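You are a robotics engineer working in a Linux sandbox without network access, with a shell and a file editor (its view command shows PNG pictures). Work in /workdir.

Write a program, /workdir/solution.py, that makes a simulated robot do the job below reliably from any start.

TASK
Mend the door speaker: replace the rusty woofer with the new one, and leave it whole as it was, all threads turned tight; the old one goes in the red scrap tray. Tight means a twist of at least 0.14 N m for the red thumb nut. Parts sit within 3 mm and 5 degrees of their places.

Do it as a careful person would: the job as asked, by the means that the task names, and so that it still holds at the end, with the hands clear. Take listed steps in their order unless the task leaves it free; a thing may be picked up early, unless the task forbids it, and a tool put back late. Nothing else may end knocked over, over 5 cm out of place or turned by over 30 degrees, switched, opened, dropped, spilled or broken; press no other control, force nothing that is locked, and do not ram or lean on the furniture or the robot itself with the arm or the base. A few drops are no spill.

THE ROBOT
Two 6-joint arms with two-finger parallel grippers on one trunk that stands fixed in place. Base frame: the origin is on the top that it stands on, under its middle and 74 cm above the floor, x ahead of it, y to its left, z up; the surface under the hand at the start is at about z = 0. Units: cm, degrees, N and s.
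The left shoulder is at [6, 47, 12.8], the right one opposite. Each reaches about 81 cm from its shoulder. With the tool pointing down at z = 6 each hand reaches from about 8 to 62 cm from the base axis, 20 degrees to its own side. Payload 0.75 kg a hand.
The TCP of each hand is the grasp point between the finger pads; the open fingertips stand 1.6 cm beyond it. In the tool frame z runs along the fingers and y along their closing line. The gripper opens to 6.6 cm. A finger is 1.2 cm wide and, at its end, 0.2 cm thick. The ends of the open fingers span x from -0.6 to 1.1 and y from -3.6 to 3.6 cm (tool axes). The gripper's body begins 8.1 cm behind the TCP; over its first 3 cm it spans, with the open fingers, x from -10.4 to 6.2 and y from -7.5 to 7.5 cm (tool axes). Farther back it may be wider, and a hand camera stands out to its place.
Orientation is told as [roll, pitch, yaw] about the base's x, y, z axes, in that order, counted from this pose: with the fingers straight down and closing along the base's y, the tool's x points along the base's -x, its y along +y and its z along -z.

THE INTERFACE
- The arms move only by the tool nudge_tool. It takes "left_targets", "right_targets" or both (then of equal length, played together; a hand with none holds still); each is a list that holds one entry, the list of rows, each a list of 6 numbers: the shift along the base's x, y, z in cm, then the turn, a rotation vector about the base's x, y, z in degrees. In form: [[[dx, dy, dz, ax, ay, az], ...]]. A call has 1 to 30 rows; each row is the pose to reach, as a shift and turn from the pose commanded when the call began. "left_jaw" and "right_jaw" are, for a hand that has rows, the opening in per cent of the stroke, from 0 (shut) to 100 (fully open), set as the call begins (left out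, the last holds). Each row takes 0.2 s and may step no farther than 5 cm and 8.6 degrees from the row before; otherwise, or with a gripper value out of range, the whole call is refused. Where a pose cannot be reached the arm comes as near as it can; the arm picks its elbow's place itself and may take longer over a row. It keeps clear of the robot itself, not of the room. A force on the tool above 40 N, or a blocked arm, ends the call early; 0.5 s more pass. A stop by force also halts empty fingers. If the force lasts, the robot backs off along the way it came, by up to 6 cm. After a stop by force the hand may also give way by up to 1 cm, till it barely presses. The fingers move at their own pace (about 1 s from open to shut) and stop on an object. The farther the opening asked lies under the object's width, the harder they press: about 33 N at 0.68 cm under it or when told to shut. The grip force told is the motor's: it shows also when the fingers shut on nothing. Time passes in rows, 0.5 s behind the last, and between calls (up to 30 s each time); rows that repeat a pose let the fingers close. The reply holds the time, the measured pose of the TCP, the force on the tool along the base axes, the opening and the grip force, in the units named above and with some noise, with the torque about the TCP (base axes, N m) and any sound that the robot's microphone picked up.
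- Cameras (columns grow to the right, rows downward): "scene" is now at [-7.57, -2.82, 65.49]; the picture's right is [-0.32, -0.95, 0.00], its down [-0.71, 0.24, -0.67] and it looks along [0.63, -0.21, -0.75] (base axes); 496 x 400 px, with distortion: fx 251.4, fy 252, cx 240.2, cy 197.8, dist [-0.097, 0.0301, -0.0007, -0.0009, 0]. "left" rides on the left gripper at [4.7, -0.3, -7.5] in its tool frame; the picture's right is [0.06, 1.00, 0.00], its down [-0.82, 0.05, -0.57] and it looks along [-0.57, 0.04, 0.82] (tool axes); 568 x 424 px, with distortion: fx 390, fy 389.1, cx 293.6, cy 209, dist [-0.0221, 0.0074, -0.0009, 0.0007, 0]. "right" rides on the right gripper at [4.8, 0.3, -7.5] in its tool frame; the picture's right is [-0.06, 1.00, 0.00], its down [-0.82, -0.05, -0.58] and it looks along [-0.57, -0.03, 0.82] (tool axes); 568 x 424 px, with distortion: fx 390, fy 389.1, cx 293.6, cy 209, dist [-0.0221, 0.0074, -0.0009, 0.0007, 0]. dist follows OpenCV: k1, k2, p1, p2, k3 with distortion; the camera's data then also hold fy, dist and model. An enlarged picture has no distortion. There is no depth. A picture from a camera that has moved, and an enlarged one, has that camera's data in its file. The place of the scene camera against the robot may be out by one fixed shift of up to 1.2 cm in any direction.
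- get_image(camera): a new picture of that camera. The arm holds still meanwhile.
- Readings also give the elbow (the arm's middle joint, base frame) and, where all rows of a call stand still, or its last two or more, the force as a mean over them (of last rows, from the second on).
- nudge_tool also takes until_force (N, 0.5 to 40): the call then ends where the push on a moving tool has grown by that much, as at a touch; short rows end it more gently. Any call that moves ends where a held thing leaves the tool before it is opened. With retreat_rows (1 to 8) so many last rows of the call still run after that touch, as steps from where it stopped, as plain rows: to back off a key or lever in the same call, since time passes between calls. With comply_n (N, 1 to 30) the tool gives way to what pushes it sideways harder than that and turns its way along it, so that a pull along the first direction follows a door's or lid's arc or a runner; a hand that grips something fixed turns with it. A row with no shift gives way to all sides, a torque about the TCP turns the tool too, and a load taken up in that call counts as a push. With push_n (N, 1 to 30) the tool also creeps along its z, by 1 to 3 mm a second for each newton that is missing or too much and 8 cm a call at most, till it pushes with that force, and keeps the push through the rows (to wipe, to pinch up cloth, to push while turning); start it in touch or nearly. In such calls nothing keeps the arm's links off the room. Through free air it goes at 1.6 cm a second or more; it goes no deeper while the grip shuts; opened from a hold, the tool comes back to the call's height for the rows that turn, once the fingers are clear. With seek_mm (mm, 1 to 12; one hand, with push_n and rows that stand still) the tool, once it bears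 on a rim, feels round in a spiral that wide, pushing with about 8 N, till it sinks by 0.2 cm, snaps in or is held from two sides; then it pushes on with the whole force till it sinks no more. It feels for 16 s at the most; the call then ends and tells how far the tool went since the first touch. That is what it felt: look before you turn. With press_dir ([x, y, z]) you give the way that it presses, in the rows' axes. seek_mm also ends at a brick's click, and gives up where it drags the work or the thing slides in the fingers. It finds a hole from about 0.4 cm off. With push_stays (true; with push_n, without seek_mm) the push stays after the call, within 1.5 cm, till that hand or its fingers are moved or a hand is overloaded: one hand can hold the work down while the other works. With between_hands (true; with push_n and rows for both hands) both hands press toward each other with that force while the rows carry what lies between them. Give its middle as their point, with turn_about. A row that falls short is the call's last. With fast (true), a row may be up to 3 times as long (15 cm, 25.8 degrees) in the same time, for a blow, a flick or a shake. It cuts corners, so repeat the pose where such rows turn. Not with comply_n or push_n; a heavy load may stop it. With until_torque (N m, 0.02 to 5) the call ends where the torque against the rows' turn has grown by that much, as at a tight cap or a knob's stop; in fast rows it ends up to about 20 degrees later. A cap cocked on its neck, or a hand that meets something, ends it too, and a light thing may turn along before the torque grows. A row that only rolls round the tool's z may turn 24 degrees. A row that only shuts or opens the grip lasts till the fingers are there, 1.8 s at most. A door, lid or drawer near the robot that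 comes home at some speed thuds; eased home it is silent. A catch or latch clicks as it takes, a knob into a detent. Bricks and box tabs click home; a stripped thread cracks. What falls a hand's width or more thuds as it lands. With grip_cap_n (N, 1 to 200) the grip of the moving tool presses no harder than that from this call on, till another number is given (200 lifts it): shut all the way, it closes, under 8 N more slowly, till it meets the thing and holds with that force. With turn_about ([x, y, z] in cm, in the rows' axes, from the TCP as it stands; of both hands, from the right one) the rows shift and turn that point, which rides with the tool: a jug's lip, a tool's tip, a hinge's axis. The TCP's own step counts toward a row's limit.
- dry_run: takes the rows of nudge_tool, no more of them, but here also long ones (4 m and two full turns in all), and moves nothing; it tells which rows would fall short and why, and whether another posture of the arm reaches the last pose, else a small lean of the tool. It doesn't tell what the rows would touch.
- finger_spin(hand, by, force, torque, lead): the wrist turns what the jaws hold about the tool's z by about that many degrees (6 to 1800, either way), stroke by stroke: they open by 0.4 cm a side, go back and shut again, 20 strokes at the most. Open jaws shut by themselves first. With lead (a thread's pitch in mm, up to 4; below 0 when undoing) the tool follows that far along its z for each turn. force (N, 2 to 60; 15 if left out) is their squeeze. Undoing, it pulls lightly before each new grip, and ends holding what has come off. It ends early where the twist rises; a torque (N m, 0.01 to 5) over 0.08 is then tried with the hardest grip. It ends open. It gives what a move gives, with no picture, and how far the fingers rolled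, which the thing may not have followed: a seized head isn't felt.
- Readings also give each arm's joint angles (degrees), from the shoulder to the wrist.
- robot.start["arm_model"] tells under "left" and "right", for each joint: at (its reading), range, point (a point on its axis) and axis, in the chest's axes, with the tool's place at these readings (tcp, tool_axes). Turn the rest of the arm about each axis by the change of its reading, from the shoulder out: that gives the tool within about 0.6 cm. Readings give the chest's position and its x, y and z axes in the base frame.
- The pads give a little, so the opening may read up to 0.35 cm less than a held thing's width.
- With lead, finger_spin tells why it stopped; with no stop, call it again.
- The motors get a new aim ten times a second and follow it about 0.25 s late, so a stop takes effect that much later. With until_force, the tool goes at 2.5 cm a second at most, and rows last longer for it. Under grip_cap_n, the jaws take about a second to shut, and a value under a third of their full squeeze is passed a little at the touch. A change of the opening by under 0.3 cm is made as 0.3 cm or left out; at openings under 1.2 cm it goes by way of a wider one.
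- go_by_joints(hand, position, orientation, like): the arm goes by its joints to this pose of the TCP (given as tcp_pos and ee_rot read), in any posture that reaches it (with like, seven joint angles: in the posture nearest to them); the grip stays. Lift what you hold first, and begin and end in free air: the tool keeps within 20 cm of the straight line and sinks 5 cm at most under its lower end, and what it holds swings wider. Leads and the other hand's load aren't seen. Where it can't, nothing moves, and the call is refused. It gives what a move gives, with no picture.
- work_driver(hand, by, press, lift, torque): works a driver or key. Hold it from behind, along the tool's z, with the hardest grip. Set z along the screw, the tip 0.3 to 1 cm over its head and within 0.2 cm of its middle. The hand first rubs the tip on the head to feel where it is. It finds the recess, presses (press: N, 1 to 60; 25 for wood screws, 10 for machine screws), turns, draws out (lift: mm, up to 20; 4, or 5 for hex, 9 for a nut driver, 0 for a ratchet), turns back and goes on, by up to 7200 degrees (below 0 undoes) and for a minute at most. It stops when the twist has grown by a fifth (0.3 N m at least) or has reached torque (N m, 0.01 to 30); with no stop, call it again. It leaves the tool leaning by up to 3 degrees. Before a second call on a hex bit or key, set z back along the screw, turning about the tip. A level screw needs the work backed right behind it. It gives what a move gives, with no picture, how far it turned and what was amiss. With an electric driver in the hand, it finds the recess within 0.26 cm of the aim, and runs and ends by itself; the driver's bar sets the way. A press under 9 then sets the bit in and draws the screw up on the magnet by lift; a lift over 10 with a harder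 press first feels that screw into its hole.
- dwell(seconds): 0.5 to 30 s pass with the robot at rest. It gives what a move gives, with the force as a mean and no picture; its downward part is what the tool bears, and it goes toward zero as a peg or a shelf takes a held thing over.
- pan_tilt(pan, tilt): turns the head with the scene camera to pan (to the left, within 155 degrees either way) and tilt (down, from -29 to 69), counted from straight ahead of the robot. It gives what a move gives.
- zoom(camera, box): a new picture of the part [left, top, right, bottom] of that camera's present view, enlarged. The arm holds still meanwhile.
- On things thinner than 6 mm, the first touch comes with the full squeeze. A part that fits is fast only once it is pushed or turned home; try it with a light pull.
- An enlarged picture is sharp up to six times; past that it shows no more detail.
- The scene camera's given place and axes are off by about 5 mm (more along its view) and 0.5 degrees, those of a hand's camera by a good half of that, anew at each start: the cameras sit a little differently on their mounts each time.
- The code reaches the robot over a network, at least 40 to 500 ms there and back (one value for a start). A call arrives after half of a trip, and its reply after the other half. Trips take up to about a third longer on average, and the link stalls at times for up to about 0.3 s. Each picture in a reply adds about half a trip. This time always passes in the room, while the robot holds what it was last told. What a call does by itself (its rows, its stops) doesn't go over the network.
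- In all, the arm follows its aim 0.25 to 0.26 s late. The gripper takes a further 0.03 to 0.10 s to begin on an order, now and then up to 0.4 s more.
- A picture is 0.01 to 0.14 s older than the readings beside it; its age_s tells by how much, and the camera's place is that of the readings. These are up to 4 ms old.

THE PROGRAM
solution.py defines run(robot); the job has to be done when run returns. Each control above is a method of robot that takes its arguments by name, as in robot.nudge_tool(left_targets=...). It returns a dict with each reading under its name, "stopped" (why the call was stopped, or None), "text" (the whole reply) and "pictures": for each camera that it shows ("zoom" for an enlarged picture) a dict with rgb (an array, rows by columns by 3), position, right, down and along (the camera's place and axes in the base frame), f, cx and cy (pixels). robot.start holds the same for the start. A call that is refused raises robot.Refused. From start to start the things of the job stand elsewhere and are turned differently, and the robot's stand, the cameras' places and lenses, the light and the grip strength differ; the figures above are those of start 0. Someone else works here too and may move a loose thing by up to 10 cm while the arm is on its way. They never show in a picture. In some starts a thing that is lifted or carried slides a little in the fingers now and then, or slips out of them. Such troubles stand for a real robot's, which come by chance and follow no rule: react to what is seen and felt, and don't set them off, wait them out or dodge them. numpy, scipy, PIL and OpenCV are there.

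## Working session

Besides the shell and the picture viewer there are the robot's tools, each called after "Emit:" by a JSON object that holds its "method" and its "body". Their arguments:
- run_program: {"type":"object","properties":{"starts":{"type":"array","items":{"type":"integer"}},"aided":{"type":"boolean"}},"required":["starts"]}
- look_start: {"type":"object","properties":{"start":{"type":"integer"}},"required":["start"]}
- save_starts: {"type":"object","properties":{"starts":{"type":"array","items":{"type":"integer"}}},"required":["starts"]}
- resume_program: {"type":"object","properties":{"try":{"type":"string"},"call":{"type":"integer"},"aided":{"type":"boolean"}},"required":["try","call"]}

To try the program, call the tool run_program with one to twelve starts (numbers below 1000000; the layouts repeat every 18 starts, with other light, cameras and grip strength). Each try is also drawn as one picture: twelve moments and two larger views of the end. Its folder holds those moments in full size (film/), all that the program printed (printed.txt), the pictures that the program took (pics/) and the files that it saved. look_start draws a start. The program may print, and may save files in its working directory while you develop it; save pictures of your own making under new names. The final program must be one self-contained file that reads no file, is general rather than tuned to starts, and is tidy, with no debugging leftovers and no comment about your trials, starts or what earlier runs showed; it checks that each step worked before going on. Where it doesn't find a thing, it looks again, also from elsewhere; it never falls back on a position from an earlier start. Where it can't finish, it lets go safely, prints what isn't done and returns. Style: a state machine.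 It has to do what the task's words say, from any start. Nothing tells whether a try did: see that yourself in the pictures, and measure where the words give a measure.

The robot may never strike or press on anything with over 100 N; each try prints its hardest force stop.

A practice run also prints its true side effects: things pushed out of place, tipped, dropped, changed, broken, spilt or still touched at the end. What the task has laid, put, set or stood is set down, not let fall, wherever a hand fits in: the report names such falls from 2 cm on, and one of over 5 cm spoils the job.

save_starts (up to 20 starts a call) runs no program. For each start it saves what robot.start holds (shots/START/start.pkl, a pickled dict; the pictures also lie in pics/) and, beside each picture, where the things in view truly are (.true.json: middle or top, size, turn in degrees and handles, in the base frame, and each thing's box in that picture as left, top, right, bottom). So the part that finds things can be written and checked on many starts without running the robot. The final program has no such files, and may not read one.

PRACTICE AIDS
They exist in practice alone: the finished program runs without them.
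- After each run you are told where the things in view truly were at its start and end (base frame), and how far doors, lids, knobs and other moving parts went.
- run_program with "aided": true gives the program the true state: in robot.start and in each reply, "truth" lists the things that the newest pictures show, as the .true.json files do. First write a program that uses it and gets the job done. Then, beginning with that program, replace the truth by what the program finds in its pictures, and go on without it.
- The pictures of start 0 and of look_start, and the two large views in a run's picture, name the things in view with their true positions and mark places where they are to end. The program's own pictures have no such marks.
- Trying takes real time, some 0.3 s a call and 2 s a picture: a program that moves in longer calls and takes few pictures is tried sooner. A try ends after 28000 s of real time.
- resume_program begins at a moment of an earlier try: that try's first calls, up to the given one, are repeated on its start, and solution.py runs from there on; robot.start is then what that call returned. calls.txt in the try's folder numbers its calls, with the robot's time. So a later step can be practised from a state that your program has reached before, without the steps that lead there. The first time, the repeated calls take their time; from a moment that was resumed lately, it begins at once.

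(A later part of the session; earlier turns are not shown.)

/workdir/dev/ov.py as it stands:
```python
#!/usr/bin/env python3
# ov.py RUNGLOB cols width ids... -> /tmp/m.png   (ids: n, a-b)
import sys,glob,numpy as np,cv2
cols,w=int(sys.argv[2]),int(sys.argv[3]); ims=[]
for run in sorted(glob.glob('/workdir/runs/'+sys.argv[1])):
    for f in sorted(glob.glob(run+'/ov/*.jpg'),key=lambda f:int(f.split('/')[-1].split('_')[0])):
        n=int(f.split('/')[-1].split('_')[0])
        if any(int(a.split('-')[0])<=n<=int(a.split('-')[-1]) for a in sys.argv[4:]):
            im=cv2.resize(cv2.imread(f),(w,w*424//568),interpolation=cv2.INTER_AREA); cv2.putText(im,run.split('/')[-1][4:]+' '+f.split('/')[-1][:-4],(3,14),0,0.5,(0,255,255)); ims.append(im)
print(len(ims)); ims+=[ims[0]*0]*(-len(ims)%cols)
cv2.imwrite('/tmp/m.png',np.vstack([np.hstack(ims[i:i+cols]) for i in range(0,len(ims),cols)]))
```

```bash
cd /workdir; python3 dev/ov.py '019_start0' 3 640 125 145 157 205 235 241 252 258 264; sed -n '/^ 122 /,/^ 131 /p' runs/019_start0/out.txt | grep -v 'miss\|see ' | cut -c1-200;  sed -n '/^ 142 /,/^ 147 /p' runs/019_start0/out.txt | grep -v 'miss\|see ' | cut -c1-200
```

```text
9
 122 t215.5 nudge_ r {'rows': 2, 'to': [0.0, 0.0, 0.0, 0.0, 0.0, 0.0], 'grip_cap_n': 20, 'right_jaw': 0.0} p [33.51, -21.38, 7.46] [3.0, 1.2, -119.2] F [2.0, 1.6, 1.5] Tz -0.03 w 2.11 17.8 
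 123 t219.3 nudge_ r {'rows': 16, 'to': [0.0, 0.0, 0.09, -22.95, -2.35, 329.14]} p [33.53, -21.41, 7.51] [2.0, 2.6, -149.5] F [1.1, -0.3, -1.0] Tz -0.04 w 2.11 17.3 
 124 t220.7 nudge_ r {'rows': 4, 'to': [0.23, 0.2, 2.07, 1.19, -1.28, -0.08]} p [33.37, -21.41, 7.9] [1.9, 1.7, -149.4] F [0.6, 4.0, -14.3] Tz 0.01 w 2.11 17.6 
GAINED 0.52
TRUTH  [('new woofer', [14.5, 0.4, 2.4], 91.0, 0), ('ed thumb nut', [33.3, -21.9, 6.7], 84.0, 1), ('splash cover', [12.5, -23.6, 3.8], -90.0, 0), ('rusty woofer', [33.5, -15.1, 6.9], -91.0, 1), ('eake
 126 t222.2 nudge_ r {'rows': 3, 'to': [-0.19, -0.34, -2.11, -1.5, 1.04, 0.09]} p [33.38, -21.54, 7.54] [1.9, 2.0, -149.5] F [1.8, 3.1, 5.1] Tz 0.0 w 2.11 17.5 
 127 t223.4 nudge_ r {'rows': 2, 'to': [0.0, 0.0, 0.0, 0.0, 0.0, 0.0], 'right_jaw': 48.484848484848484} p [33.51, -21.59, 7.52] [2.2, 2.3, -149.3] F [1.7, 1.8, 1.1] Tz -0.05 w 3.22 0.1 
 128 t224.4 nudge_ r {'rows': 2, 'to': [-0.1, 0.31, 1.31, 2.01, -1.56, 0.23]} p [33.55, -21.37, 8.19] [1.7, 3.9, -149.2] F [8.5, 5.6, -1.3] Tz 0.04 w 3.22 0.1 
 129 t225.4 nudge_ r {'rows': 2, 'to': [-0.24, -0.23, -1.19, -1.65, 1.67, -0.01]} p [33.45, -21.42, 8.12] [1.7, 3.7, -149.2] F [-2.6, -2.8, 0.7] Tz 0.03 w 3.22 0.0 
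 130 t229.2 nudge_ r {'rows': 16, 'to': [0.0, 0.0, 0.0, 21.38, 1.34, -329.31]} p [33.28, -21.4, 7.82] [2.8, 1.6, -119.0] F [1.0, 1.7, 3.0] Tz 0.06 w 3.22 0.1 
 132 t230.7 nudge_ r {'rows': 2, 'to': [0.2, -0.04, -0.2, -0.08, -1.0, 0.09]} p [33.57, -21.49, 7.63] [3.8, 2.2, -119.0] F [3.4, 3.4, 3.1] Tz 0.0 w 3.22 0.0 
 133 t231.7 nudge_ r {'rows': 2, 'to': [-0.31, -0.09, -0.02, -0.28, 0.86, 0.01]} p [33.32, -21.56, 7.59] [3.3, 1.6, -119.1] F [-2.1, -0.9, 0.5] Tz 0.06 w 3.22 0.1 
 134 t233.1 nudge_ r {'rows': 2, 'to': [0.0, 0.0, 0.0, 0.0, 0.0, 0.0], 'grip_cap_n': 20, 'right_jaw': 0.0} p [33.28, -21.59, 7.59] [3.3, 1.4, -119.2] F [-1.7, -3.4, -0.5] Tz 0.04 w 2.11 18.9 
 135 t236.9 nudge_ r {'rows': 16, 'to': [0.0, 0.0, 0.09, -19.85, 1.17, 329.64]} p [33.16, -21.62, 7.66] [2.7, 2.3, -149.0] F [3.0, 1.8, 9.3] Tz -0.01 w 2.11 18.9 
 136 t238.1 nudge_ r {'rows': 2, 'to': [0.0, 0.0, 0.0, 0.0, 0.0, 0.0], 'right_jaw': 48.484848484848484} p [33.1, -21.56, 7.63] [2.7, 2.4, -148.9] F [0.9, 1.0, 1.6] Tz -0.02 w 3.22 0.1 
 137 t239.1 nudge_ r {'rows': 2, 'to': [0.29, 0.18, 0.01, 0.86, -0.45, 0.57]} p [33.38, -21.32, 7.64] [2.1, 3.3, -148.5] F [1.1, 0.6, 1.9] Tz 0.0 w 3.22 0.1 
 138 t240.1 nudge_ r {'rows': 2, 'to': [-0.1, -0.06, -0.01, -0.1, 0.34, -0.45]} p [33.32, -21.29, 7.59] [1.8, 3.2, -148.5] F [2.8, 3.9, 1.1] Tz 0.02 w 3.22 0.1 
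 139 t241.1 nudge_ r {'rows': 2, 'to': [-0.03, -0.11, -0.0, -0.32, 0.08, 0.08]} p [33.34, -21.36, 7.58] [2.0, 3.2, -148.4] F [2.2, 0.7, -0.4] Tz 0.03 w 3.22 0.1 
 140 t245.1 nudge_ r {'rows': 17, 'to': [0.0, 0.0, 0.0, 25.37, 3.6, -329.43]} p [33.16, -21.66, 7.37] [3.3, 1.1, -118.6] F [-3.9, -4.4, -3.3] Tz 0.05 w 3.22 0.0 
 142 t246.9 nudge_ r {'rows': 2, 'to': [0.0, 0.0, 0.0, 0.0, 0.0, 0.0], 'grip_cap_n': 20, 'right_jaw': 0.0} p [33.17, -21.63, 7.43] [3.3, 1.1, -119.0] F [-4.8, -4.4, 0.8] Tz 0.02 w 2.11 18.6 
 143 t251.2 nudge_ r {'rows': 16, 'to': [0.0, 0.0, 0.09, -18.48, 2.3, 329.68]} p [33.51, -21.47, 7.4] [2.9, 2.5, -149.0] F [4.4, 3.7, -1.4] Tz 0.05 w 2.04 19.8 
 144 t252.6 nudge_ r {'rows': 4, 'to': [0.09, 0.08, 1.84, 1.29, -1.35, -0.05]} p [33.22, -21.61, 8.5] [2.9, 2.9, -149.0] F [0.7, 0.6, -5.8] Tz 0.02 w 2.04 19.5 
GAINED 1.65
TRUTH  [('new woofer', [14.5, 0.4, 2.4], 91.0, 0), ('ed thumb nut', [32.9, -22.3, 7.5], -9.0, 0), ('splash cover', [12.5, -23.6, 3.8], -90.0, 0), ('rusty woofer', [33.4, -15.3, 6.7], -92.0, 0), ('eake
 146 t254.3 nudge_ r {'rows': 4, 'to': [-0.13, -0.15, 0.91, 0.01, -0.06, -0.08]} p [33.08, -21.74, 9.43] [3.0, 2.9, -149.1] F [0.6, 1.0, -5.7] Tz -0.02 w 2.04 20.0 
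 147 t255.7 nudge_ r {'rows': 4, 'to': [0.0, 0.0, 0.0, 2.47, 0.31, -23.95]} p [33.14, -21.68, 9.55] [1.4, 4.1, -172.8] F [1.8, 3.7, -4.3] Tz 0.04 w 2.04 20.0 
 148 t257.1 nudge_ r {'rows': 4, 'to': [-0.05, -0.1, 3.38, 0.07, -0.25, 0.08]} p [33.12, -21.75, 12.57] [1.3, 4.4, -173.1] F [2.0, 1.0, -6.1] Tz 0.0 w 2.04 19.9 
 149 t259.4 nudge_ r {'rows': 6, 'to': [4.99, 0.18, -1.07, -2.39, 2.3, 0.09]} p [37.97, -21.57, 12.8] [2.1, 3.2, -172.9] F [-8.0, -6.3, -2.9] Tz -0.01 w 2.04 19.4 
 150 t261.2 nudge_ r {'rows': 6, 'to': [-0.09, -0.22, -5.25, -0.34, 0.35, -0.03]} p [38.23, -21.6, 8.06] [2.2, 2.9, -172.8] F [1.1, 0.7, 4.8] Tz -0.01 w 2.04 19.7 
 152 t263.2 nudge_ r {'rows': 4, 'to': [0.02, -0.08, -1.0, -0.06, 0.06, 0.11]} p [38.2, -21.64, 7.0] [2.2, 2.9, -172.7] F [0.7, 1.1, 3.9] Tz 0.02 w 2.04 20.0 
 153 t264.4 nudge_ r {'rows': 3, 'to': [-0.06, 0.05, -0.51, 0.16, 0.15, -0.06]} p [38.2, -21.64, 6.63] [2.2, 3.0, -172.7] F [0.8, 1.6, 13.2] Tz -0.01 w 2.04 19.9 
 154 t265.6 nudge_ r {'rows': 2, 'to': [0.0, 0.0, 0.0, 0.0, 0.0, 0.0], 'right_jaw': 38.484848484848484} p [38.09, -21.73, 6.36] [2.4, 2.7, -172.7] F [-0.7, -0.7, 3.5] Tz -0.02 w 2.54 0.0 
 155 t266.8 nudge_ r {'rows': 2, 'to': [0.0, 0.0, 0.0, 0.0, 0.0, 0.0], 'right_jaw': 48.484848484848484} p [38.1, -21.52, 6.27] [2.1, 3.0, -172.6] F [2.6, 3.3, 3.7] Tz -0.06 w 3.22 0.1 
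 156 t268.8 nudge_ r {'rows': 7, 'to': [0.18, 0.05, 6.12, 1.13, -1.71, -0.16]} p [38.13, -21.77, 10.64] [2.6, 2.5, -172.9] F [0.3, 0.8, -6.6] Tz 0.04 w 3.24 0.1 
=== undo call 157 t 268.8 offsets [-2.04  0.14 -0.74  2.77  2.97  4.55] [-0.79  0.02 -0.33  2.16  0.65 -3.77]
 158 t270.3 nudge_ r {'rows': 3, 'to': [-0.17, -0.17, 1.97, -0.16, 0.13, -0.21], 'right_jaw': 48.484848484848484} p [37.99, -21.9, 12.57] [2.6, 2.6, -173.1] F [1.8, 0.2, -6.2] Tz 0.02 w 3.24 0.0 
 159 t277.0 nudge_ r {'rows': 30, 'to': [-2.22, 6.3, -1.41, 9.27, -0.23, -118.41], 'right_jaw': 48.484848484848484} p [35.88, -15.67, 12.72] [-3.4, -0.4, 68.0] F [-7.1, -8.4, -2.3] Tz 0.02 w 3.24 0.1 
 160 t283.6 nudge_ r {'rows': 30, 'to': [-2.6, 7.7, 0.12, 11.07, 0.83, -149.71], 'right_jaw': 48.484848484848484} p [33.44, -8.13, 12.7] [3.8, -0.4, -82.0] F [-6.4, -10.0, -2.4] Tz 0.04 w 3.24 0.1 
 161 t285.6 nudge_ r {'rows': 7, 'to': [-0.11, 0.33, 0.01, 0.53, 0.13, -6.39], 'right_jaw': 48.484848484848484} p [33.23, -7.8, 12.8] [3.9, 0.3, -88.0] F [-4.0, -8.5, -0.6] Tz 0.01 w 3.24 0.1 
 162 t286.6 nudge_ r {'rows': 2, 'to': [0.12, -0.27, -1.02, -0.31, 0.33, -0.49], 'right_jaw': 48.484848484848484} p [33.39, -7.66, 12.18] [3.9, 0.4, -88.8] F [0.6, 1.8, 3.7] Tz 0.02 w 3.24 0.1 
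 164 t288.7 nudge_ r {'rows': 5, 'to': [0.13, -0.0, -2.28, 0.12, -0.32, 0.58]} p [33.49, -7.75, 9.91] [4.3, 0.5, -88.5] F [1.0, 1.4, 5.2] Tz -0.05 w 3.24 0.0 
 166 t290.7 nudge_ r {'rows': 5, 'to': [-0.09, -0.02, -2.5, -0.06, 0.34, 0.11]} p [33.34, -7.81, 7.4] [3.8, 0.4, -88.5] F [1.9, 1.8, 4.5] Tz -0.02 w 3.24 0.1 
 167 t291.8 nudge_ r {'rows': 2, 'to': [-0.01, -0.0, -0.29, 0.22, -0.15, 0.11]} p [33.31, -7.82, 7.1] [3.8, 0.4, -88.1] F [0.7, 0.5, 4.6] Tz 0.0 w 3.24 0.0 
 168 t292.7 nudge_ r {'rows': 2, 'to': [0.0, 0.0, 0.0, 0.0, 0.0, 0.0], 'right_jaw': 48.484848484848484} p [33.3, -7.83, 7.06] [3.8, 0.4, -88.1] F [0.0, 0.1, 3.3] Tz 0.0 w 3.24 0.0 
 169 t293.9 nudge_ r {'rows': 3, 'to': [0.0, 0.0, 0.0, 1.34, 0.38, -19.46]} p [33.32, -7.87, 6.89] [3.6, 1.7, -107.6] F [2.8, 2.0, 4.2] Tz 0.02 w 3.24 0.0 
 171 t295.4 nudge_ r {'rows': 2, 'to': [0.19, 0.08, 0.34, -0.03, -0.28, 0.65]} p [33.37, -7.89, 7.0] [3.8, 1.5, -107.4] F [-7.6, -11.4, -0.7] Tz -0.04 w 3.24 0.0 
 172 t296.8 nudge_ r {'rows': 2, 'to': [0.0, 0.0, 0.0, 0.0, 0.0, 0.0], 'grip_cap_n': 20, 'right_jaw': 0.0} p [33.45, -7.89, 7.01] [3.7, 1.5, -106.9] F [-5.4, -8.5, 2.7] Tz 0.02 w 2.09 18.1 
 173 t300.6 nudge_ r {'rows': 16, 'to': [0.0, 0.0, 0.09, -25.11, -8.13, 328.29]} p [33.42, -7.86, 7.05] [2.0, 3.0, -138.2] F [-6.2, -7.8, -1.4] Tz -0.05 w 2.06 19.6 
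 174 t301.8 nudge_ r {'rows': 2, 'to': [0.0, 0.0, 0.0, 0.0, 0.0, 0.0], 'right_jaw': 48.484848484848484} p [33.46, -7.87, 7.05] [2.2, 3.0, -137.8] F [-2.4, -3.1, 0.6] Tz -0.07 w 3.16 0.0 
 175 t305.6 nudge_ r {'rows': 16, 'to': [0.0, 0.0, 0.0, 23.58, 8.39, -328.97]} p [33.53, -7.84, 7.07] [3.6, 1.6, -107.1] F [1.1, 0.3, 1.0] Tz -0.02 w 3.16 0.1 
 177 t307.5 nudge_ r {'rows': 2, 'to': [0.0, 0.0, 0.0, 0.0, 0.0, 0.0], 'grip_cap_n': 20, 'right_jaw': 0.0} p [33.52, -7.8, 7.06] [3.5, 1.6, -107.4] F [2.1, 2.4, 4.7] Tz -0.04 w 2.05 19.4 
 178 t311.3 nudge_ r {'rows': 16, 'to': [0.0, 0.0, 0.09, -23.91, -8.02, 328.7]} p [33.51, -7.83, 7.12] [2.0, 2.9, -138.4] F [0.2, -0.2, 3.9] Tz -0.09 w 2.05 19.7 
 179 t312.5 nudge_ r {'rows': 2, 'to': [0.0, 0.0, 0.0, 0.0, 0.0, 0.0], 'right_jaw': 48.484848484848484} p [33.53, -7.82, 7.1] [2.2, 3.0, -138.2] F [3.2, 3.3, 2.8] Tz -0.07 w 3.25 0.0 
 180 t316.3 nudge_ r {'rows': 16, 'to': [0.0, 0.0, 0.0, 23.95, 7.63, -328.6]} p [33.63, -7.83, 6.99] [3.5, 1.6, -107.0] F [3.4, 4.8, 2.5] Tz 0.02 w 3.25 0.1 
 182 t317.8 nudge_ r {'rows': 2, 'to': [-0.04, 0.09, 0.32, -0.12, 0.09, -0.35]} p [33.43, -7.84, 6.99] [3.4, 1.3, -107.6] F [-4.8, -7.3, -2.2] Tz 0.05 w 3.25 0.1 
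 183 t319.2 nudge_ r {'rows': 2, 'to': [0.0, 0.0, 0.0, 0.0, 0.0, 0.0], 'grip_cap_n': 20, 'right_jaw': 0.0} p [33.46, -7.85, 7.06] [3.5, 1.2, -107.6] F [-4.8, -7.0, 0.2] Tz -0.02 w 2.06 17.6 
 184 t323.0 nudge_ r {'rows': 16, 'to': [0.0, 0.0, 0.09, -24.43, -7.3, 328.97]} p [33.47, -7.84, 7.14] [2.4, 2.7, -138.3] F [-6.9, -10.7, -5.8] Tz -0.05 w 2.06 17.8 
 185 t324.2 nudge_ r {'rows': 2, 'to': [0.0, 0.0, 0.0, 0.0, 0.0, 0.0], 'right_jaw': 48.484848484848484} p [33.46, -7.78, 7.36] [2.3, 2.5, -137.8] F [-3.9, -5.3, -1.3] Tz -0.03 w 3.16 0.0 
 186 t328.0 nudge_ r {'rows': 16, 'to': [0.0, 0.0, 0.0, 23.79, 5.96, -329.04]} p [33.52, -7.81, 7.29] [3.4, 1.1, -107.3] F [-0.8, -1.4, -0.8] Tz 0.06 w 3.16 0.0 
 188 t330.0 nudge_ r {'rows': 2, 'to': [0.0, 0.0, 0.0, 0.0, 0.0, 0.0], 'grip_cap_n': 20, 'right_jaw': 0.0} p [33.48, -7.86, 7.28] [3.3, 0.9, -107.8] F [2.2, 3.1, 3.4] Tz -0.02 w 2.06 17.9 
 189 t333.8 nudge_ r {'rows': 16, 'to': [0.0, 0.0, 0.09, -23.87, -5.59, 329.08]} p [33.47, -7.82, 7.36] [2.6, 2.5, -138.2] F [-3.1, -4.5, -0.5] Tz -0.02 w 2.06 18.1 
 190 t335.0 nudge_ r {'rows': 2, 'to': [0.0, 0.0, 0.0, 0.0, 0.0, 0.0], 'right_jaw': 48.484848484848484} p [33.41, -7.76, 7.33] [2.3, 2.4, -137.7] F [-1.0, -1.2, 0.7] Tz -0.03 w 3.17 0.0 
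 191 t338.8 nudge_ r {'rows': 16, 'to': [0.0, 0.0, 0.0, 23.99, 6.06, -329.08]} p [33.48, -7.72, 7.28] [3.5, 1.2, -107.5] F [3.8, 5.1, 2.0] Tz 0.03 w 3.17 0.1 
 193 t340.9 nudge_ r {'rows': 2, 'to': [0.0, 0.0, 0.0, 0.0, 0.0, 0.0], 'grip_cap_n': 20, 'right_jaw': 0.0} p [33.48, -7.82, 7.27] [3.4, 0.9, -107.7] F [2.7, 2.7, 2.3] Tz -0.05 w 2.06 18.5 
 194 t344.7 nudge_ r {'rows': 16, 'to': [0.0, 0.0, 0.09, -26.95, -9.64, 328.75]} p [33.38, -7.86, 7.34] [1.7, 2.6, -138.3] F [-7.0, -12.3, -5.5] Tz -0.06 w 2.06 17.8 
 195 t345.9 nudge_ r {'rows': 2, 'to': [0.0, 0.0, 0.0, 0.0, 0.0, 0.0], 'right_jaw': 48.484848484848484} p [33.46, -7.76, 7.53] [1.8, 2.7, -138.0] F [-5.3, -6.7, -1.2] Tz -0.03 w 3.17 0.1 
 196 t349.7 nudge_ r {'rows': 16, 'to': [0.0, 0.0, 0.0, 30.15, 22.43, -327.94]} p [33.31, -7.81, 7.83] [4.7, 1.9, -107.4] F [-5.7, -8.0, -0.2] Tz 0.03 w 3.17 0.0 
 198 t351.2 nudge_ r {'rows': 2, 'to': [0.14, -0.06, -1.81, -1.35, 2.53, -0.31]} p [33.51, -7.74, 6.32] [2.6, -0.1, -108.1] F [-7.2, -11.4, 2.3] Tz 0.06 w 3.17 0.5 
 199 t352.4 nudge_ r {'rows': 3, 'to': [-0.09, 0.01, 2.97, 2.98, -2.28, 0.46]} p [33.56, -7.77, 7.32] [3.4, 1.3, -108.0] F [8.1, 12.0, -1.5] Tz 0.0 w 3.17 0.1 
 200 t353.4 nudge_ r {'rows': 2, 'to': [-0.16, -0.12, 0.1, 0.17, 0.08, 0.1]} p [33.41, -7.83, 7.5] [3.3, 1.7, -108.0] F [8.4, 12.5, 0.1] Tz 0.01 w 3.17 0.0 
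 201 t354.4 nudge_ r {'rows': 2, 'to': [-0.13, -0.2, -0.02, -0.58, 0.36, 0.08]} p [33.34, -7.93, 7.5] [3.1, 1.5, -107.6] F [6.3, 9.4, -2.3] Tz -0.01 w 3.17 0.0 
 202 t355.8 nudge_ r {'rows': 2, 'to': [0.0, 0.0, 0.0, 0.0, 0.0, 0.0], 'grip_cap_n': 20, 'right_jaw': 0.0} p [33.3, -7.99, 7.5] [3.0, 1.3, -107.7] F [8.2, 13.7, 0.7] Tz -0.01 w 2.06 17.6 
 203 t359.6 nudge_ r {'rows': 16, 'to': [0.0, 0.0, 0.09, -27.21, -13.38, 328.29]} p [32.88, -8.12, 7.57] [1.9, 2.2, -138.0] F [3.1, 6.3, -0.3] Tz -0.01 w 2.06 17.4 
 204 t361.0 nudge_ r {'rows': 4, 'to': [0.14, 0.19, 1.02, 0.34, -0.25, -0.07]} p [33.1, -8.2, 8.08] [2.1, 2.1, -138.1] F [-3.3, -6.4, -11.0] Tz -0.01 w 2.06 17.7 
GAINED 0.45
TRUTH  [('new woofer', [14.5, 0.4, 2.4], 91.0, 0), ('ed thumb nut', [37.7, -22.3, 5.7], -32.0, 2), ('splash cover', [12.5, -23.6, 3.8], -90.0, 0), ('rusty woofer', [33.2, -15.6, 7.0], -91.0, 2), ('eak
 206 t362.8 nudge_ r {'rows': 4, 'to': [-0.29, -0.3, -2.99, -2.25, 1.62, 0.09]} p [33.14, -8.02, 7.59] [1.7, 2.4, -138.1] F [4.4, 6.7, 12.6] Tz -0.04 w 2.06 17.4 
 207 t364.0 nudge_ r {'rows': 2, 'to': [0.0, 0.0, 0.0, 0.0, 0.0, 0.0], 'right_jaw': 48.484848484848484} p [33.25, -8.1, 7.54] [2.1, 2.5, -138.0] F [-1.2, -2.9, 1.5] Tz -0.01 w 3.17 0.1 
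 208 t365.0 nudge_ r {'rows': 2, 'to': [0.21, 0.15, 0.01, 0.54, -0.43, -0.06]} p [33.26, -7.99, 7.5] [1.8, 2.8, -138.0] F [-1.1, -1.6, 3.3] Tz -0.03 w 3.17 0.1 
 209 t368.8 nudge_ r {'rows': 16, 'to': [0.0, 0.0, 0.0, 23.0, 5.31, -329.15]} p [33.26, -8.16, 7.22] [3.1, 1.1, -107.6] F [-3.8, -6.0, -0.1] Tz 0.04 w 3.17 0.1 
 211 t370.3 nudge_ r {'rows': 2, 'to': [0.06, 0.21, 0.38, 0.19, -0.18, -0.49]} p [33.33, -8.03, 7.43] [3.3, 1.3, -108.5] F [-5.7, -9.1, -2.2] Tz 0.05 w 3.17 0.0 
 212 t371.3 nudge_ r {'rows': 2, 'to': [-0.04, 0.05, 0.16, -0.02, 0.17, 0.33]} p [33.29, -7.94, 7.48] [3.2, 1.4, -108.3] F [-4.6, -7.6, -2.9] Tz 0.01 w 3.17 0.1 
 213 t372.3 nudge_ r {'rows': 2, 'to': [0.07, -0.0, 0.01, -0.04, -0.23, 0.34]} p [33.35, -7.88, 7.65] [3.2, 1.5, -108.1] F [-6.8, -9.6, -1.6] Tz 0.02 w 3.17 0.1 
 214 t373.3 nudge_ r {'rows': 2, 'to': [-0.08, -0.13, -0.01, -0.37, 0.24, 0.12]} p [33.3, -7.96, 7.65] [3.1, 1.2, -107.6] F [-3.7, -4.9, 0.0] Tz -0.01 w 3.17 0.0 
 215 t374.7 nudge_ r {'rows': 2, 'to': [0.0, 0.0, 0.0, 0.0, 0.0, 0.0], 'grip_cap_n': 20, 'right_jaw': 0.0} p [33.21, -8.01, 7.65] [3.1, 0.9, -107.5] F [-4.9, -6.9, -0.5] Tz -0.03 w 2.06 18.8 
 216 t378.5 nudge_ r {'rows': 16, 'to': [0.0, 0.0, 0.09, -23.07, -4.98, 328.85]} p [33.24, -7.97, 7.77] [2.1, 2.4, -138.0] F [-4.1, -4.9, -0.2] Tz -0.04 w 2.06 19.7 
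 217 t379.7 nudge_ r {'rows': 2, 'to': [0.0, 0.0, 0.0, 0.0, 0.0, 0.0], 'right_jaw': 48.484848484848484} p [33.21, -7.93, 7.77] [1.9, 2.3, -138.0] F [-4.6, -5.2, -0.2] Tz -0.01 w 3.17 0.0 
 218 t380.7 nudge_ r {'rows': 2, 'to': [-0.11, -0.14, -0.34, -0.19, 0.08, -0.12]} p [33.25, -8.06, 7.68] [2.2, 2.3, -137.9] F [2.4, 2.6, 3.1] Tz 0.01 w 3.17 0.0 
 219 t381.7 nudge_ r {'rows': 2, 'to': [-0.02, -0.04, -0.0, -0.12, 0.05, -0.01]} p [33.25, -8.06, 7.65] [2.2, 2.3, -137.9] F [1.6, 2.7, 2.6] Tz -0.02 w 3.17 0.0 
 220 t382.7 nudge_ r {'rows': 2, 'to': [0.01, 0.01, 0.0, 0.04, -0.03, -0.0]} p [33.24, -8.09, 7.6] [2.2, 2.2, -137.9] F [2.3, 3.6, 3.0] Tz 0.0 w 3.17 0.2 
 221 t383.7 nudge_ r {'rows': 2, 'to': [0.01, 0.02, 0.0, 0.05, -0.03, -0.03]} p [33.23, -8.1, 7.57] [2.3, 2.2, -137.9] F [1.1, 0.4, 2.2] Tz 0.01 w 3.17 0.0 
 222 t387.5 nudge_ r {'rows': 16, 'to': [0.0, 0.0, 0.0, 22.2, 3.64, -329.14]} p [33.12, -8.08, 7.43] [3.1, 0.7, -107.7] F [-1.4, -1.1, 1.3] Tz 0.02 w 3.17 0.0 
 224 t389.0 nudge_ r {'rows': 2, 'to': [0.2, 0.29, 0.28, 0.67, -0.41, -0.42]} p [33.2, -7.98, 7.52] [3.2, 0.9, -108.2] F [-5.8, -8.9, -0.7] Tz 0.0 w 3.17 0.1 
 225 t390.1 nudge_ r {'rows': 2, 'to': [-0.19, -0.17, 1.34, 1.59, -0.86, 0.28]} p [33.08, -7.99, 7.58] [3.2, 1.4, -108.3] F [8.0, 12.1, -0.7] Tz 0.0 w 3.17 0.1 
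 226 t391.7 nudge_ r {'rows': 2, 'to': [0.0, 0.0, 0.0, 0.0, 0.0, 0.0], 'grip_cap_n': 20, 'right_jaw': 0.0} p [33.13, -8.03, 7.64] [3.1, 1.5, -108.4] F [6.9, 8.8, 0.3] Tz -0.04 w 2.06 18.0 
 227 t395.6 nudge_ r {'rows': 17, 'to': [0.0, 0.0, 0.09, -29.04, -15.94, 328.94]} p [33.09, -8.02, 7.72] [1.9, 3.2, -137.9] F [3.2, 5.1, 0.3] Tz -0.03 w 2.06 18.8 
 228 t397.1 nudge_ r {'rows': 4, 'to': [0.05, 0.05, 1.13, 0.33, -0.24, -0.06]} p [33.06, -8.08, 8.29] [2.0, 2.7, -137.8] F [1.0, 1.1, -7.3] Tz -0.01 w 2.06 17.9 
GAINED 1.03
TRUTH  [('new woofer', [14.5, 0.4, 2.4], 91.0, 0), ('ed thumb nut', [37.8, -22.2, 5.6], -32.0, 0), ('splash cover', [12.5, -23.6, 3.8], -90.0, 0), ('rusty woofer', [33.2, -15.5, 6.7], -91.0, 0), ('eak
 230 t398.8 nudge_ r {'rows': 4, 'to': [-0.07, -0.12, 0.7, -0.21, 0.12, -0.07]} p [33.05, -8.08, 9.05] [2.0, 2.7, -137.8] F [0.9, 1.0, -6.3] Tz -0.01 w 2.06 18.5 
 231 t400.2 nudge_ r {'rows': 4, 'to': [0.0, 0.0, 0.0, 2.24, 1.35, -24.89]} p [33.13, -8.0, 9.35] [0.5, 3.4, -162.3] F [1.6, 3.7, -4.0] Tz 0.05 w 2.06 18.2 
 232 t401.8 nudge_ r {'rows': 5, 'to': [-0.14, -0.27, 3.55, -0.42, 0.18, -0.31]} p [33.0, -8.21, 12.57] [0.8, 3.0, -162.9] F [1.0, 1.9, -6.1] Tz -0.01 w 2.06 18.4 
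 233 t403.7 nudge_ r {'rows': 6, 'to': [5.1, -0.04, -1.57, -1.82, 0.69, -0.14]} p [37.9, -8.13, 12.81] [0.8, 3.5, -163.4] F [-8.1, -11.8, -2.9] Tz -0.01 w 2.06 18.2 
 234 t405.5 nudge_ r {'rows': 6, 'to': [-0.34, 0.05, -5.13, -0.26, 0.28, 1.05]} p [38.01, -8.15, 8.0] [1.1, 3.4, -162.2] F [1.1, 2.5, 3.9] Tz -0.07 w 2.06 18.4 
 236 t407.2 nudge_ r {'rows': 3, 'to': [0.5, 0.18, -0.13, 0.49, 2.76, -0.52]} p [38.17, -8.07, 7.62] [-0.1, 0.8, -162.6] F [-8.7, -11.1, -2.5] Tz 0.02 w 2.06 18.4 
 237 t408.6 nudge_ r {'rows': 4, 'to': [-0.42, -0.03, -1.02, -0.44, 0.38, 0.34]} p [38.02, -8.04, 6.93] [0.0, 0.4, -162.5] F [-3.0, -3.2, 1.0] Tz 0.01 w 2.06 17.9 
 238 t409.6 nudge_ r {'rows': 2, 'to': [0.0, 0.0, 0.0, 0.0, 0.0, 0.0], 'right_jaw': 38.78787878787879} p [38.0, -8.04, 6.91] [0.0, 0.4, -162.5] F [-0.9, -0.7, 3.3] Tz 0.02 w 2.57 0.1 
 239 t410.6 nudge_ r {'rows': 2, 'to': [0.0, 0.0, 0.0, 0.0, 0.0, 0.0], 'right_jaw': 48.484848484848484} p [37.98, -8.05, 6.85] [0.0, 0.3, -162.5] F [-5.8, -7.3, 0.7] Tz 0.03 w 3.17 0.0 
 240 t412.6 nudge_ r {'rows': 7, 'to': [0.15, 0.12, 6.97, 2.06, -1.78, -0.66]} p [37.93, -7.95, 11.46] [0.1, 0.2, -162.7] F [0.0, 0.8, -6.1] Tz 0.01 w 3.17 0.0 
=== undo call 241 t 412.6 offsets [-2.    0.1  -0.69  2.76  2.96  4.67] [-0.78  0.04 -0.36  2.16  0.67 -3.83]
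=== scrap call 241 t 412.6 offsets [-2.    0.1  -0.69  2.76  2.96  4.67] [-0.78  0.04 -0.36  2.16  0.67 -3.83]
 242 t413.9 nudge_ r {'rows': 2, 'to': [0.17, 0.2, 1.85, 0.84, -0.69, -0.05], 'right_jaw': 99.99999999999999} p [38.18, -7.7, 13.29] [-0.5, 1.3, -163.1] F [0.4, 0.2, -5.5] Tz -0.01 w 6.58 0.1 
 243 t420.5 nudge_ r {'rows': 30, 'to': [-3.6, -5.18, -0.64, 8.91, 5.91, -137.73], 'right_jaw': 99.99999999999999} p [34.73, -12.79, 13.56] [-2.6, -1.8, 59.1] F [7.5, 8.1, -1.6] Tz -0.01 w 6.58 0.0 
 244 t424.5 nudge_ r {'rows': 17, 'to': [-1.37, -1.99, -0.14, 4.44, 1.48, -52.98], 'right_jaw': 99.99999999999999} p [33.34, -14.86, 13.59] [-0.2, -3.7, 5.8] F [3.5, 1.8, -2.9] Tz -0.01 w 6.58 0.2 
 246 t426.6 nudge_ r {'rows': 5, 'to': [-0.09, -0.0, -3.92, -1.55, 1.21, 0.16]} p [33.35, -14.91, 11.19] [-0.4, -3.4, 5.7] F [0.7, 0.3, 4.3] Tz -0.03 w 6.58 0.1 
 248 t428.6 nudge_ r {'rows': 5, 'to': [-0.12, -0.04, -2.5, 0.27, -0.13, 0.27]} p [33.18, -14.9, 8.82] [-0.1, -3.9, 6.0] F [1.4, 1.4, 3.7] Tz -0.01 w 6.58 0.1 
 249 t429.6 nudge_ r {'rows': 2, 'to': [-0.06, 0.02, -0.23, 0.28, 0.02, 0.29]} p [33.08, -14.91, 8.56] [-0.1, -3.9, 6.3] F [0.9, 1.8, 5.1] Tz -0.02 w 6.58 0.1 
 250 t431.4 nudge_ r {'rows': 2, 'to': [0.0, 0.0, 0.0, 0.0, 0.0, 0.0], 'grip_cap_n': 200, 'right_jaw': 0.0} p [33.04, -14.87, 8.54] [0.0, -3.9, 6.3] F [0.5, 1.1, 7.9] Tz -0.11 w 5.46 32.8 
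 251 t434.0 nudge_ r {'rows': 10, 'to': [0.28, 0.31, 4.45, 2.28, -1.91, -0.18]} p [33.13, -14.82, 10.65] [0.3, -3.9, 6.3] F [2.6, 3.0, -9.7] Tz 0.01 w 5.45 33.4 
GAINED 2.09
TRUTH  [('new woofer', [14.5, 0.4, 2.4], 91.0, 0), ('ed thumb nut', [37.7, -22.2, 5.6], -32.0, 0), ('splash cover', [12.5, -23.6, 3.8], -90.0, 0), ('rusty woofer', [33.3, -15.4, 8.8], -91.0, 0), ('eak
 253 t435.6 nudge_ r {'rows': 3, 'to': [-0.05, -0.04, 1.67, 0.18, -0.11, -0.13]} p [33.09, -14.8, 12.27] [0.3, -4.1, 5.9] F [1.0, 1.0, -11.4] Tz 0.02 w 5.45 32.7 
 254 t439.4 nudge_ r {'rows': 16, 'to': [3.37, -15.34, -1.0, -2.56, 0.25, 0.11]} p [36.55, -29.88, 12.35] [-0.6, -3.7, 6.0] F [10.3, 6.1, -3.2] Tz -0.01 w 5.45 33.0 
 255 t441.0 nudge_ r {'rows': 5, 'to': [0.67, -3.14, -1.15, -0.74, 0.05, 0.28]} p [37.27, -33.09, 11.22] [-1.1, -3.3, 6.1] F [10.2, 6.7, -3.2] Tz -0.04 w 5.45 32.8 
 256 t443.0 nudge_ r {'rows': 7, 'to': [1.05, -5.47, -2.92, -1.3, 1.75, 0.29]} p [38.3, -38.47, 9.63] [-1.5, -3.1, 6.5] F [0.2, 1.0, 1.0] Tz -0.02 w 5.45 32.8 
 257 t444.4 nudge_ r {'rows': 4, 'to': [-0.06, 0.2, -2.33, 0.13, -0.04, 0.46]} p [38.2, -38.49, 7.25] [-1.4, -3.4, 7.1] F [0.1, 0.3, 1.7] Tz 0.0 w 5.45 32.6 
 259 t446.1 nudge_ r {'rows': 4, 'to': [0.04, 0.03, -1.07, 0.04, 0.23, -0.33]} p [38.27, -38.44, 6.19] [-1.4, -3.4, 7.2] F [1.5, 0.1, 0.6] Tz 0.0 w 5.45 32.6 
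 260 t447.5 nudge_ r {'rows': 4, 'to': [-0.01, 0.01, -0.53, -0.05, 0.18, -0.02]} p [38.24, -38.38, 6.0] [-1.6, -3.4, 7.4] F [-7.6, -3.1, 9.6] Tz 0.0 w 5.45 32.8 
 261 t448.7 nudge_ r {'rows': 2, 'to': [0.0, 0.0, 0.0, 0.0, 0.0, 0.0], 'right_jaw': 90.15151515151516} p [38.2, -38.37, 5.74] [-1.6, -3.0, 7.0] F [-2.4, -1.4, 5.4] Tz -0.03 w 5.98 0.9 
 262 t449.9 nudge_ r {'rows': 2, 'to': [0.0, 0.0, 0.0, 0.0, 0.0, 0.0], 'right_jaw': 99.99999999999999} p [38.28, -38.34, 5.74] [-1.6, -3.3, 7.0] F [-0.1, 0.1, 4.3] Tz 0.02 w 6.58 0.1 
 263 t451.9 nudge_ r {'rows': 7, 'to': [0.37, 0.03, 5.8, 0.41, -2.12, -0.37]} p [38.32, -38.37, 10.13] [-1.8, -3.4, 6.5] F [2.1, 1.5, -6.1] Tz 0.05 w 6.58 0.2 
Traceback (most recent call last):
  File "solution.py", line 1152, in run
    experiment(job,state)
    ~~~~~~~~~~^^^^^^^^^^^
  File "solution.py", line 1170, in experiment
    states(job,state,'seat'); snap(job,'seat'); tell(job,'end')
    ~~~~~~^^^^^^^^^^^^^^^^^^
  File "solution.py", line 1159, in states
    snap(job,state); state=getattr(job,state.replace(' ','_'))()
                           ~~~~~~~~~~~~~~~~~~~~~~~~~~~~~~~~~~~^^
  File "solution.py", line 1064, in scrap
    self.set_down(right, self.pose('tray') @ flat(0, 0, 0.4, yaw_of(inv(self.pose('tray')) @ self.pose(name))), 'tray')
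    ~~~~~~~~~~~~~^^^^^^^^^^^^^^^^^^^^^^^^^^^^^^^^^^^^^^^^^^^^^^^^^^^^^^^^^^^^^^^^^^^^^^^^^^^^^^^^^^^^^^^^^^^^^^^^^^^^^^
  File "solution.py", line 890, in set_down
    raise Lost(name)
<run_path>.Lost: the rusty woofer is not where it was

=== end call 264 t 451.9 offsets [-1.97  0.12 -0.72  2.74  2.99  4.74] [-0.79  0.04 -0.37  2.16  0.68 -3.87]
real 412.9226760864258 cpu 11.501900741
 142 t246.9 nudge_ r {'rows': 2, 'to': [0.0, 0.0, 0.0, 0.0, 0.0, 0.0], 'grip_cap_n': 20, 'right_jaw': 0.0} p [33.17, -21.63, 7.43] [3.3, 1.1, -119.0] F [-4.8, -4.4, 0.8] Tz 0.02 w 2.11 18.6 
 143 t251.2 nudge_ r {'rows': 16, 'to': [0.0, 0.0, 0.09, -18.48, 2.3, 329.68]} p [33.51, -21.47, 7.4] [2.9, 2.5, -149.0] F [4.4, 3.7, -1.4] Tz 0.05 w 2.04 19.8 
 144 t252.6 nudge_ r {'rows': 4, 'to': [0.09, 0.08, 1.84, 1.29, -1.35, -0.05]} p [33.22, -21.61, 8.5] [2.9, 2.9, -149.0] F [0.7, 0.6, -5.8] Tz 0.02 w 2.04 19.5 
GAINED 1.65
TRUTH  [('new woofer', [14.5, 0.4, 2.4], 91.0, 0), ('ed thumb nut', [32.9, -22.3, 7.5], -9.0, 0), ('splash cover', [12.5, -23.6, 3.8], -90.0, 0), ('rusty woofer', [33.4, -15.3, 6.7], -92.0, 0), ('eake
 146 t254.3 nudge_ r {'rows': 4, 'to': [-0.13, -0.15, 0.91, 0.01, -0.06, -0.08]} p [33.08, -21.74, 9.43] [3.0, 2.9, -149.1] F [0.6, 1.0, -5.7] Tz -0.02 w 2.04 20.0 
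 147 t255.7 nudge_ r {'rows': 4, 'to': [0.0, 0.0, 0.0, 2.47, 0.31, -23.95]} p [33.14, -21.68, 9.55] [1.4, 4.1, -172.8] F [1.8, 3.7, -4.3] Tz 0.04 w 2.04 20.0 
```

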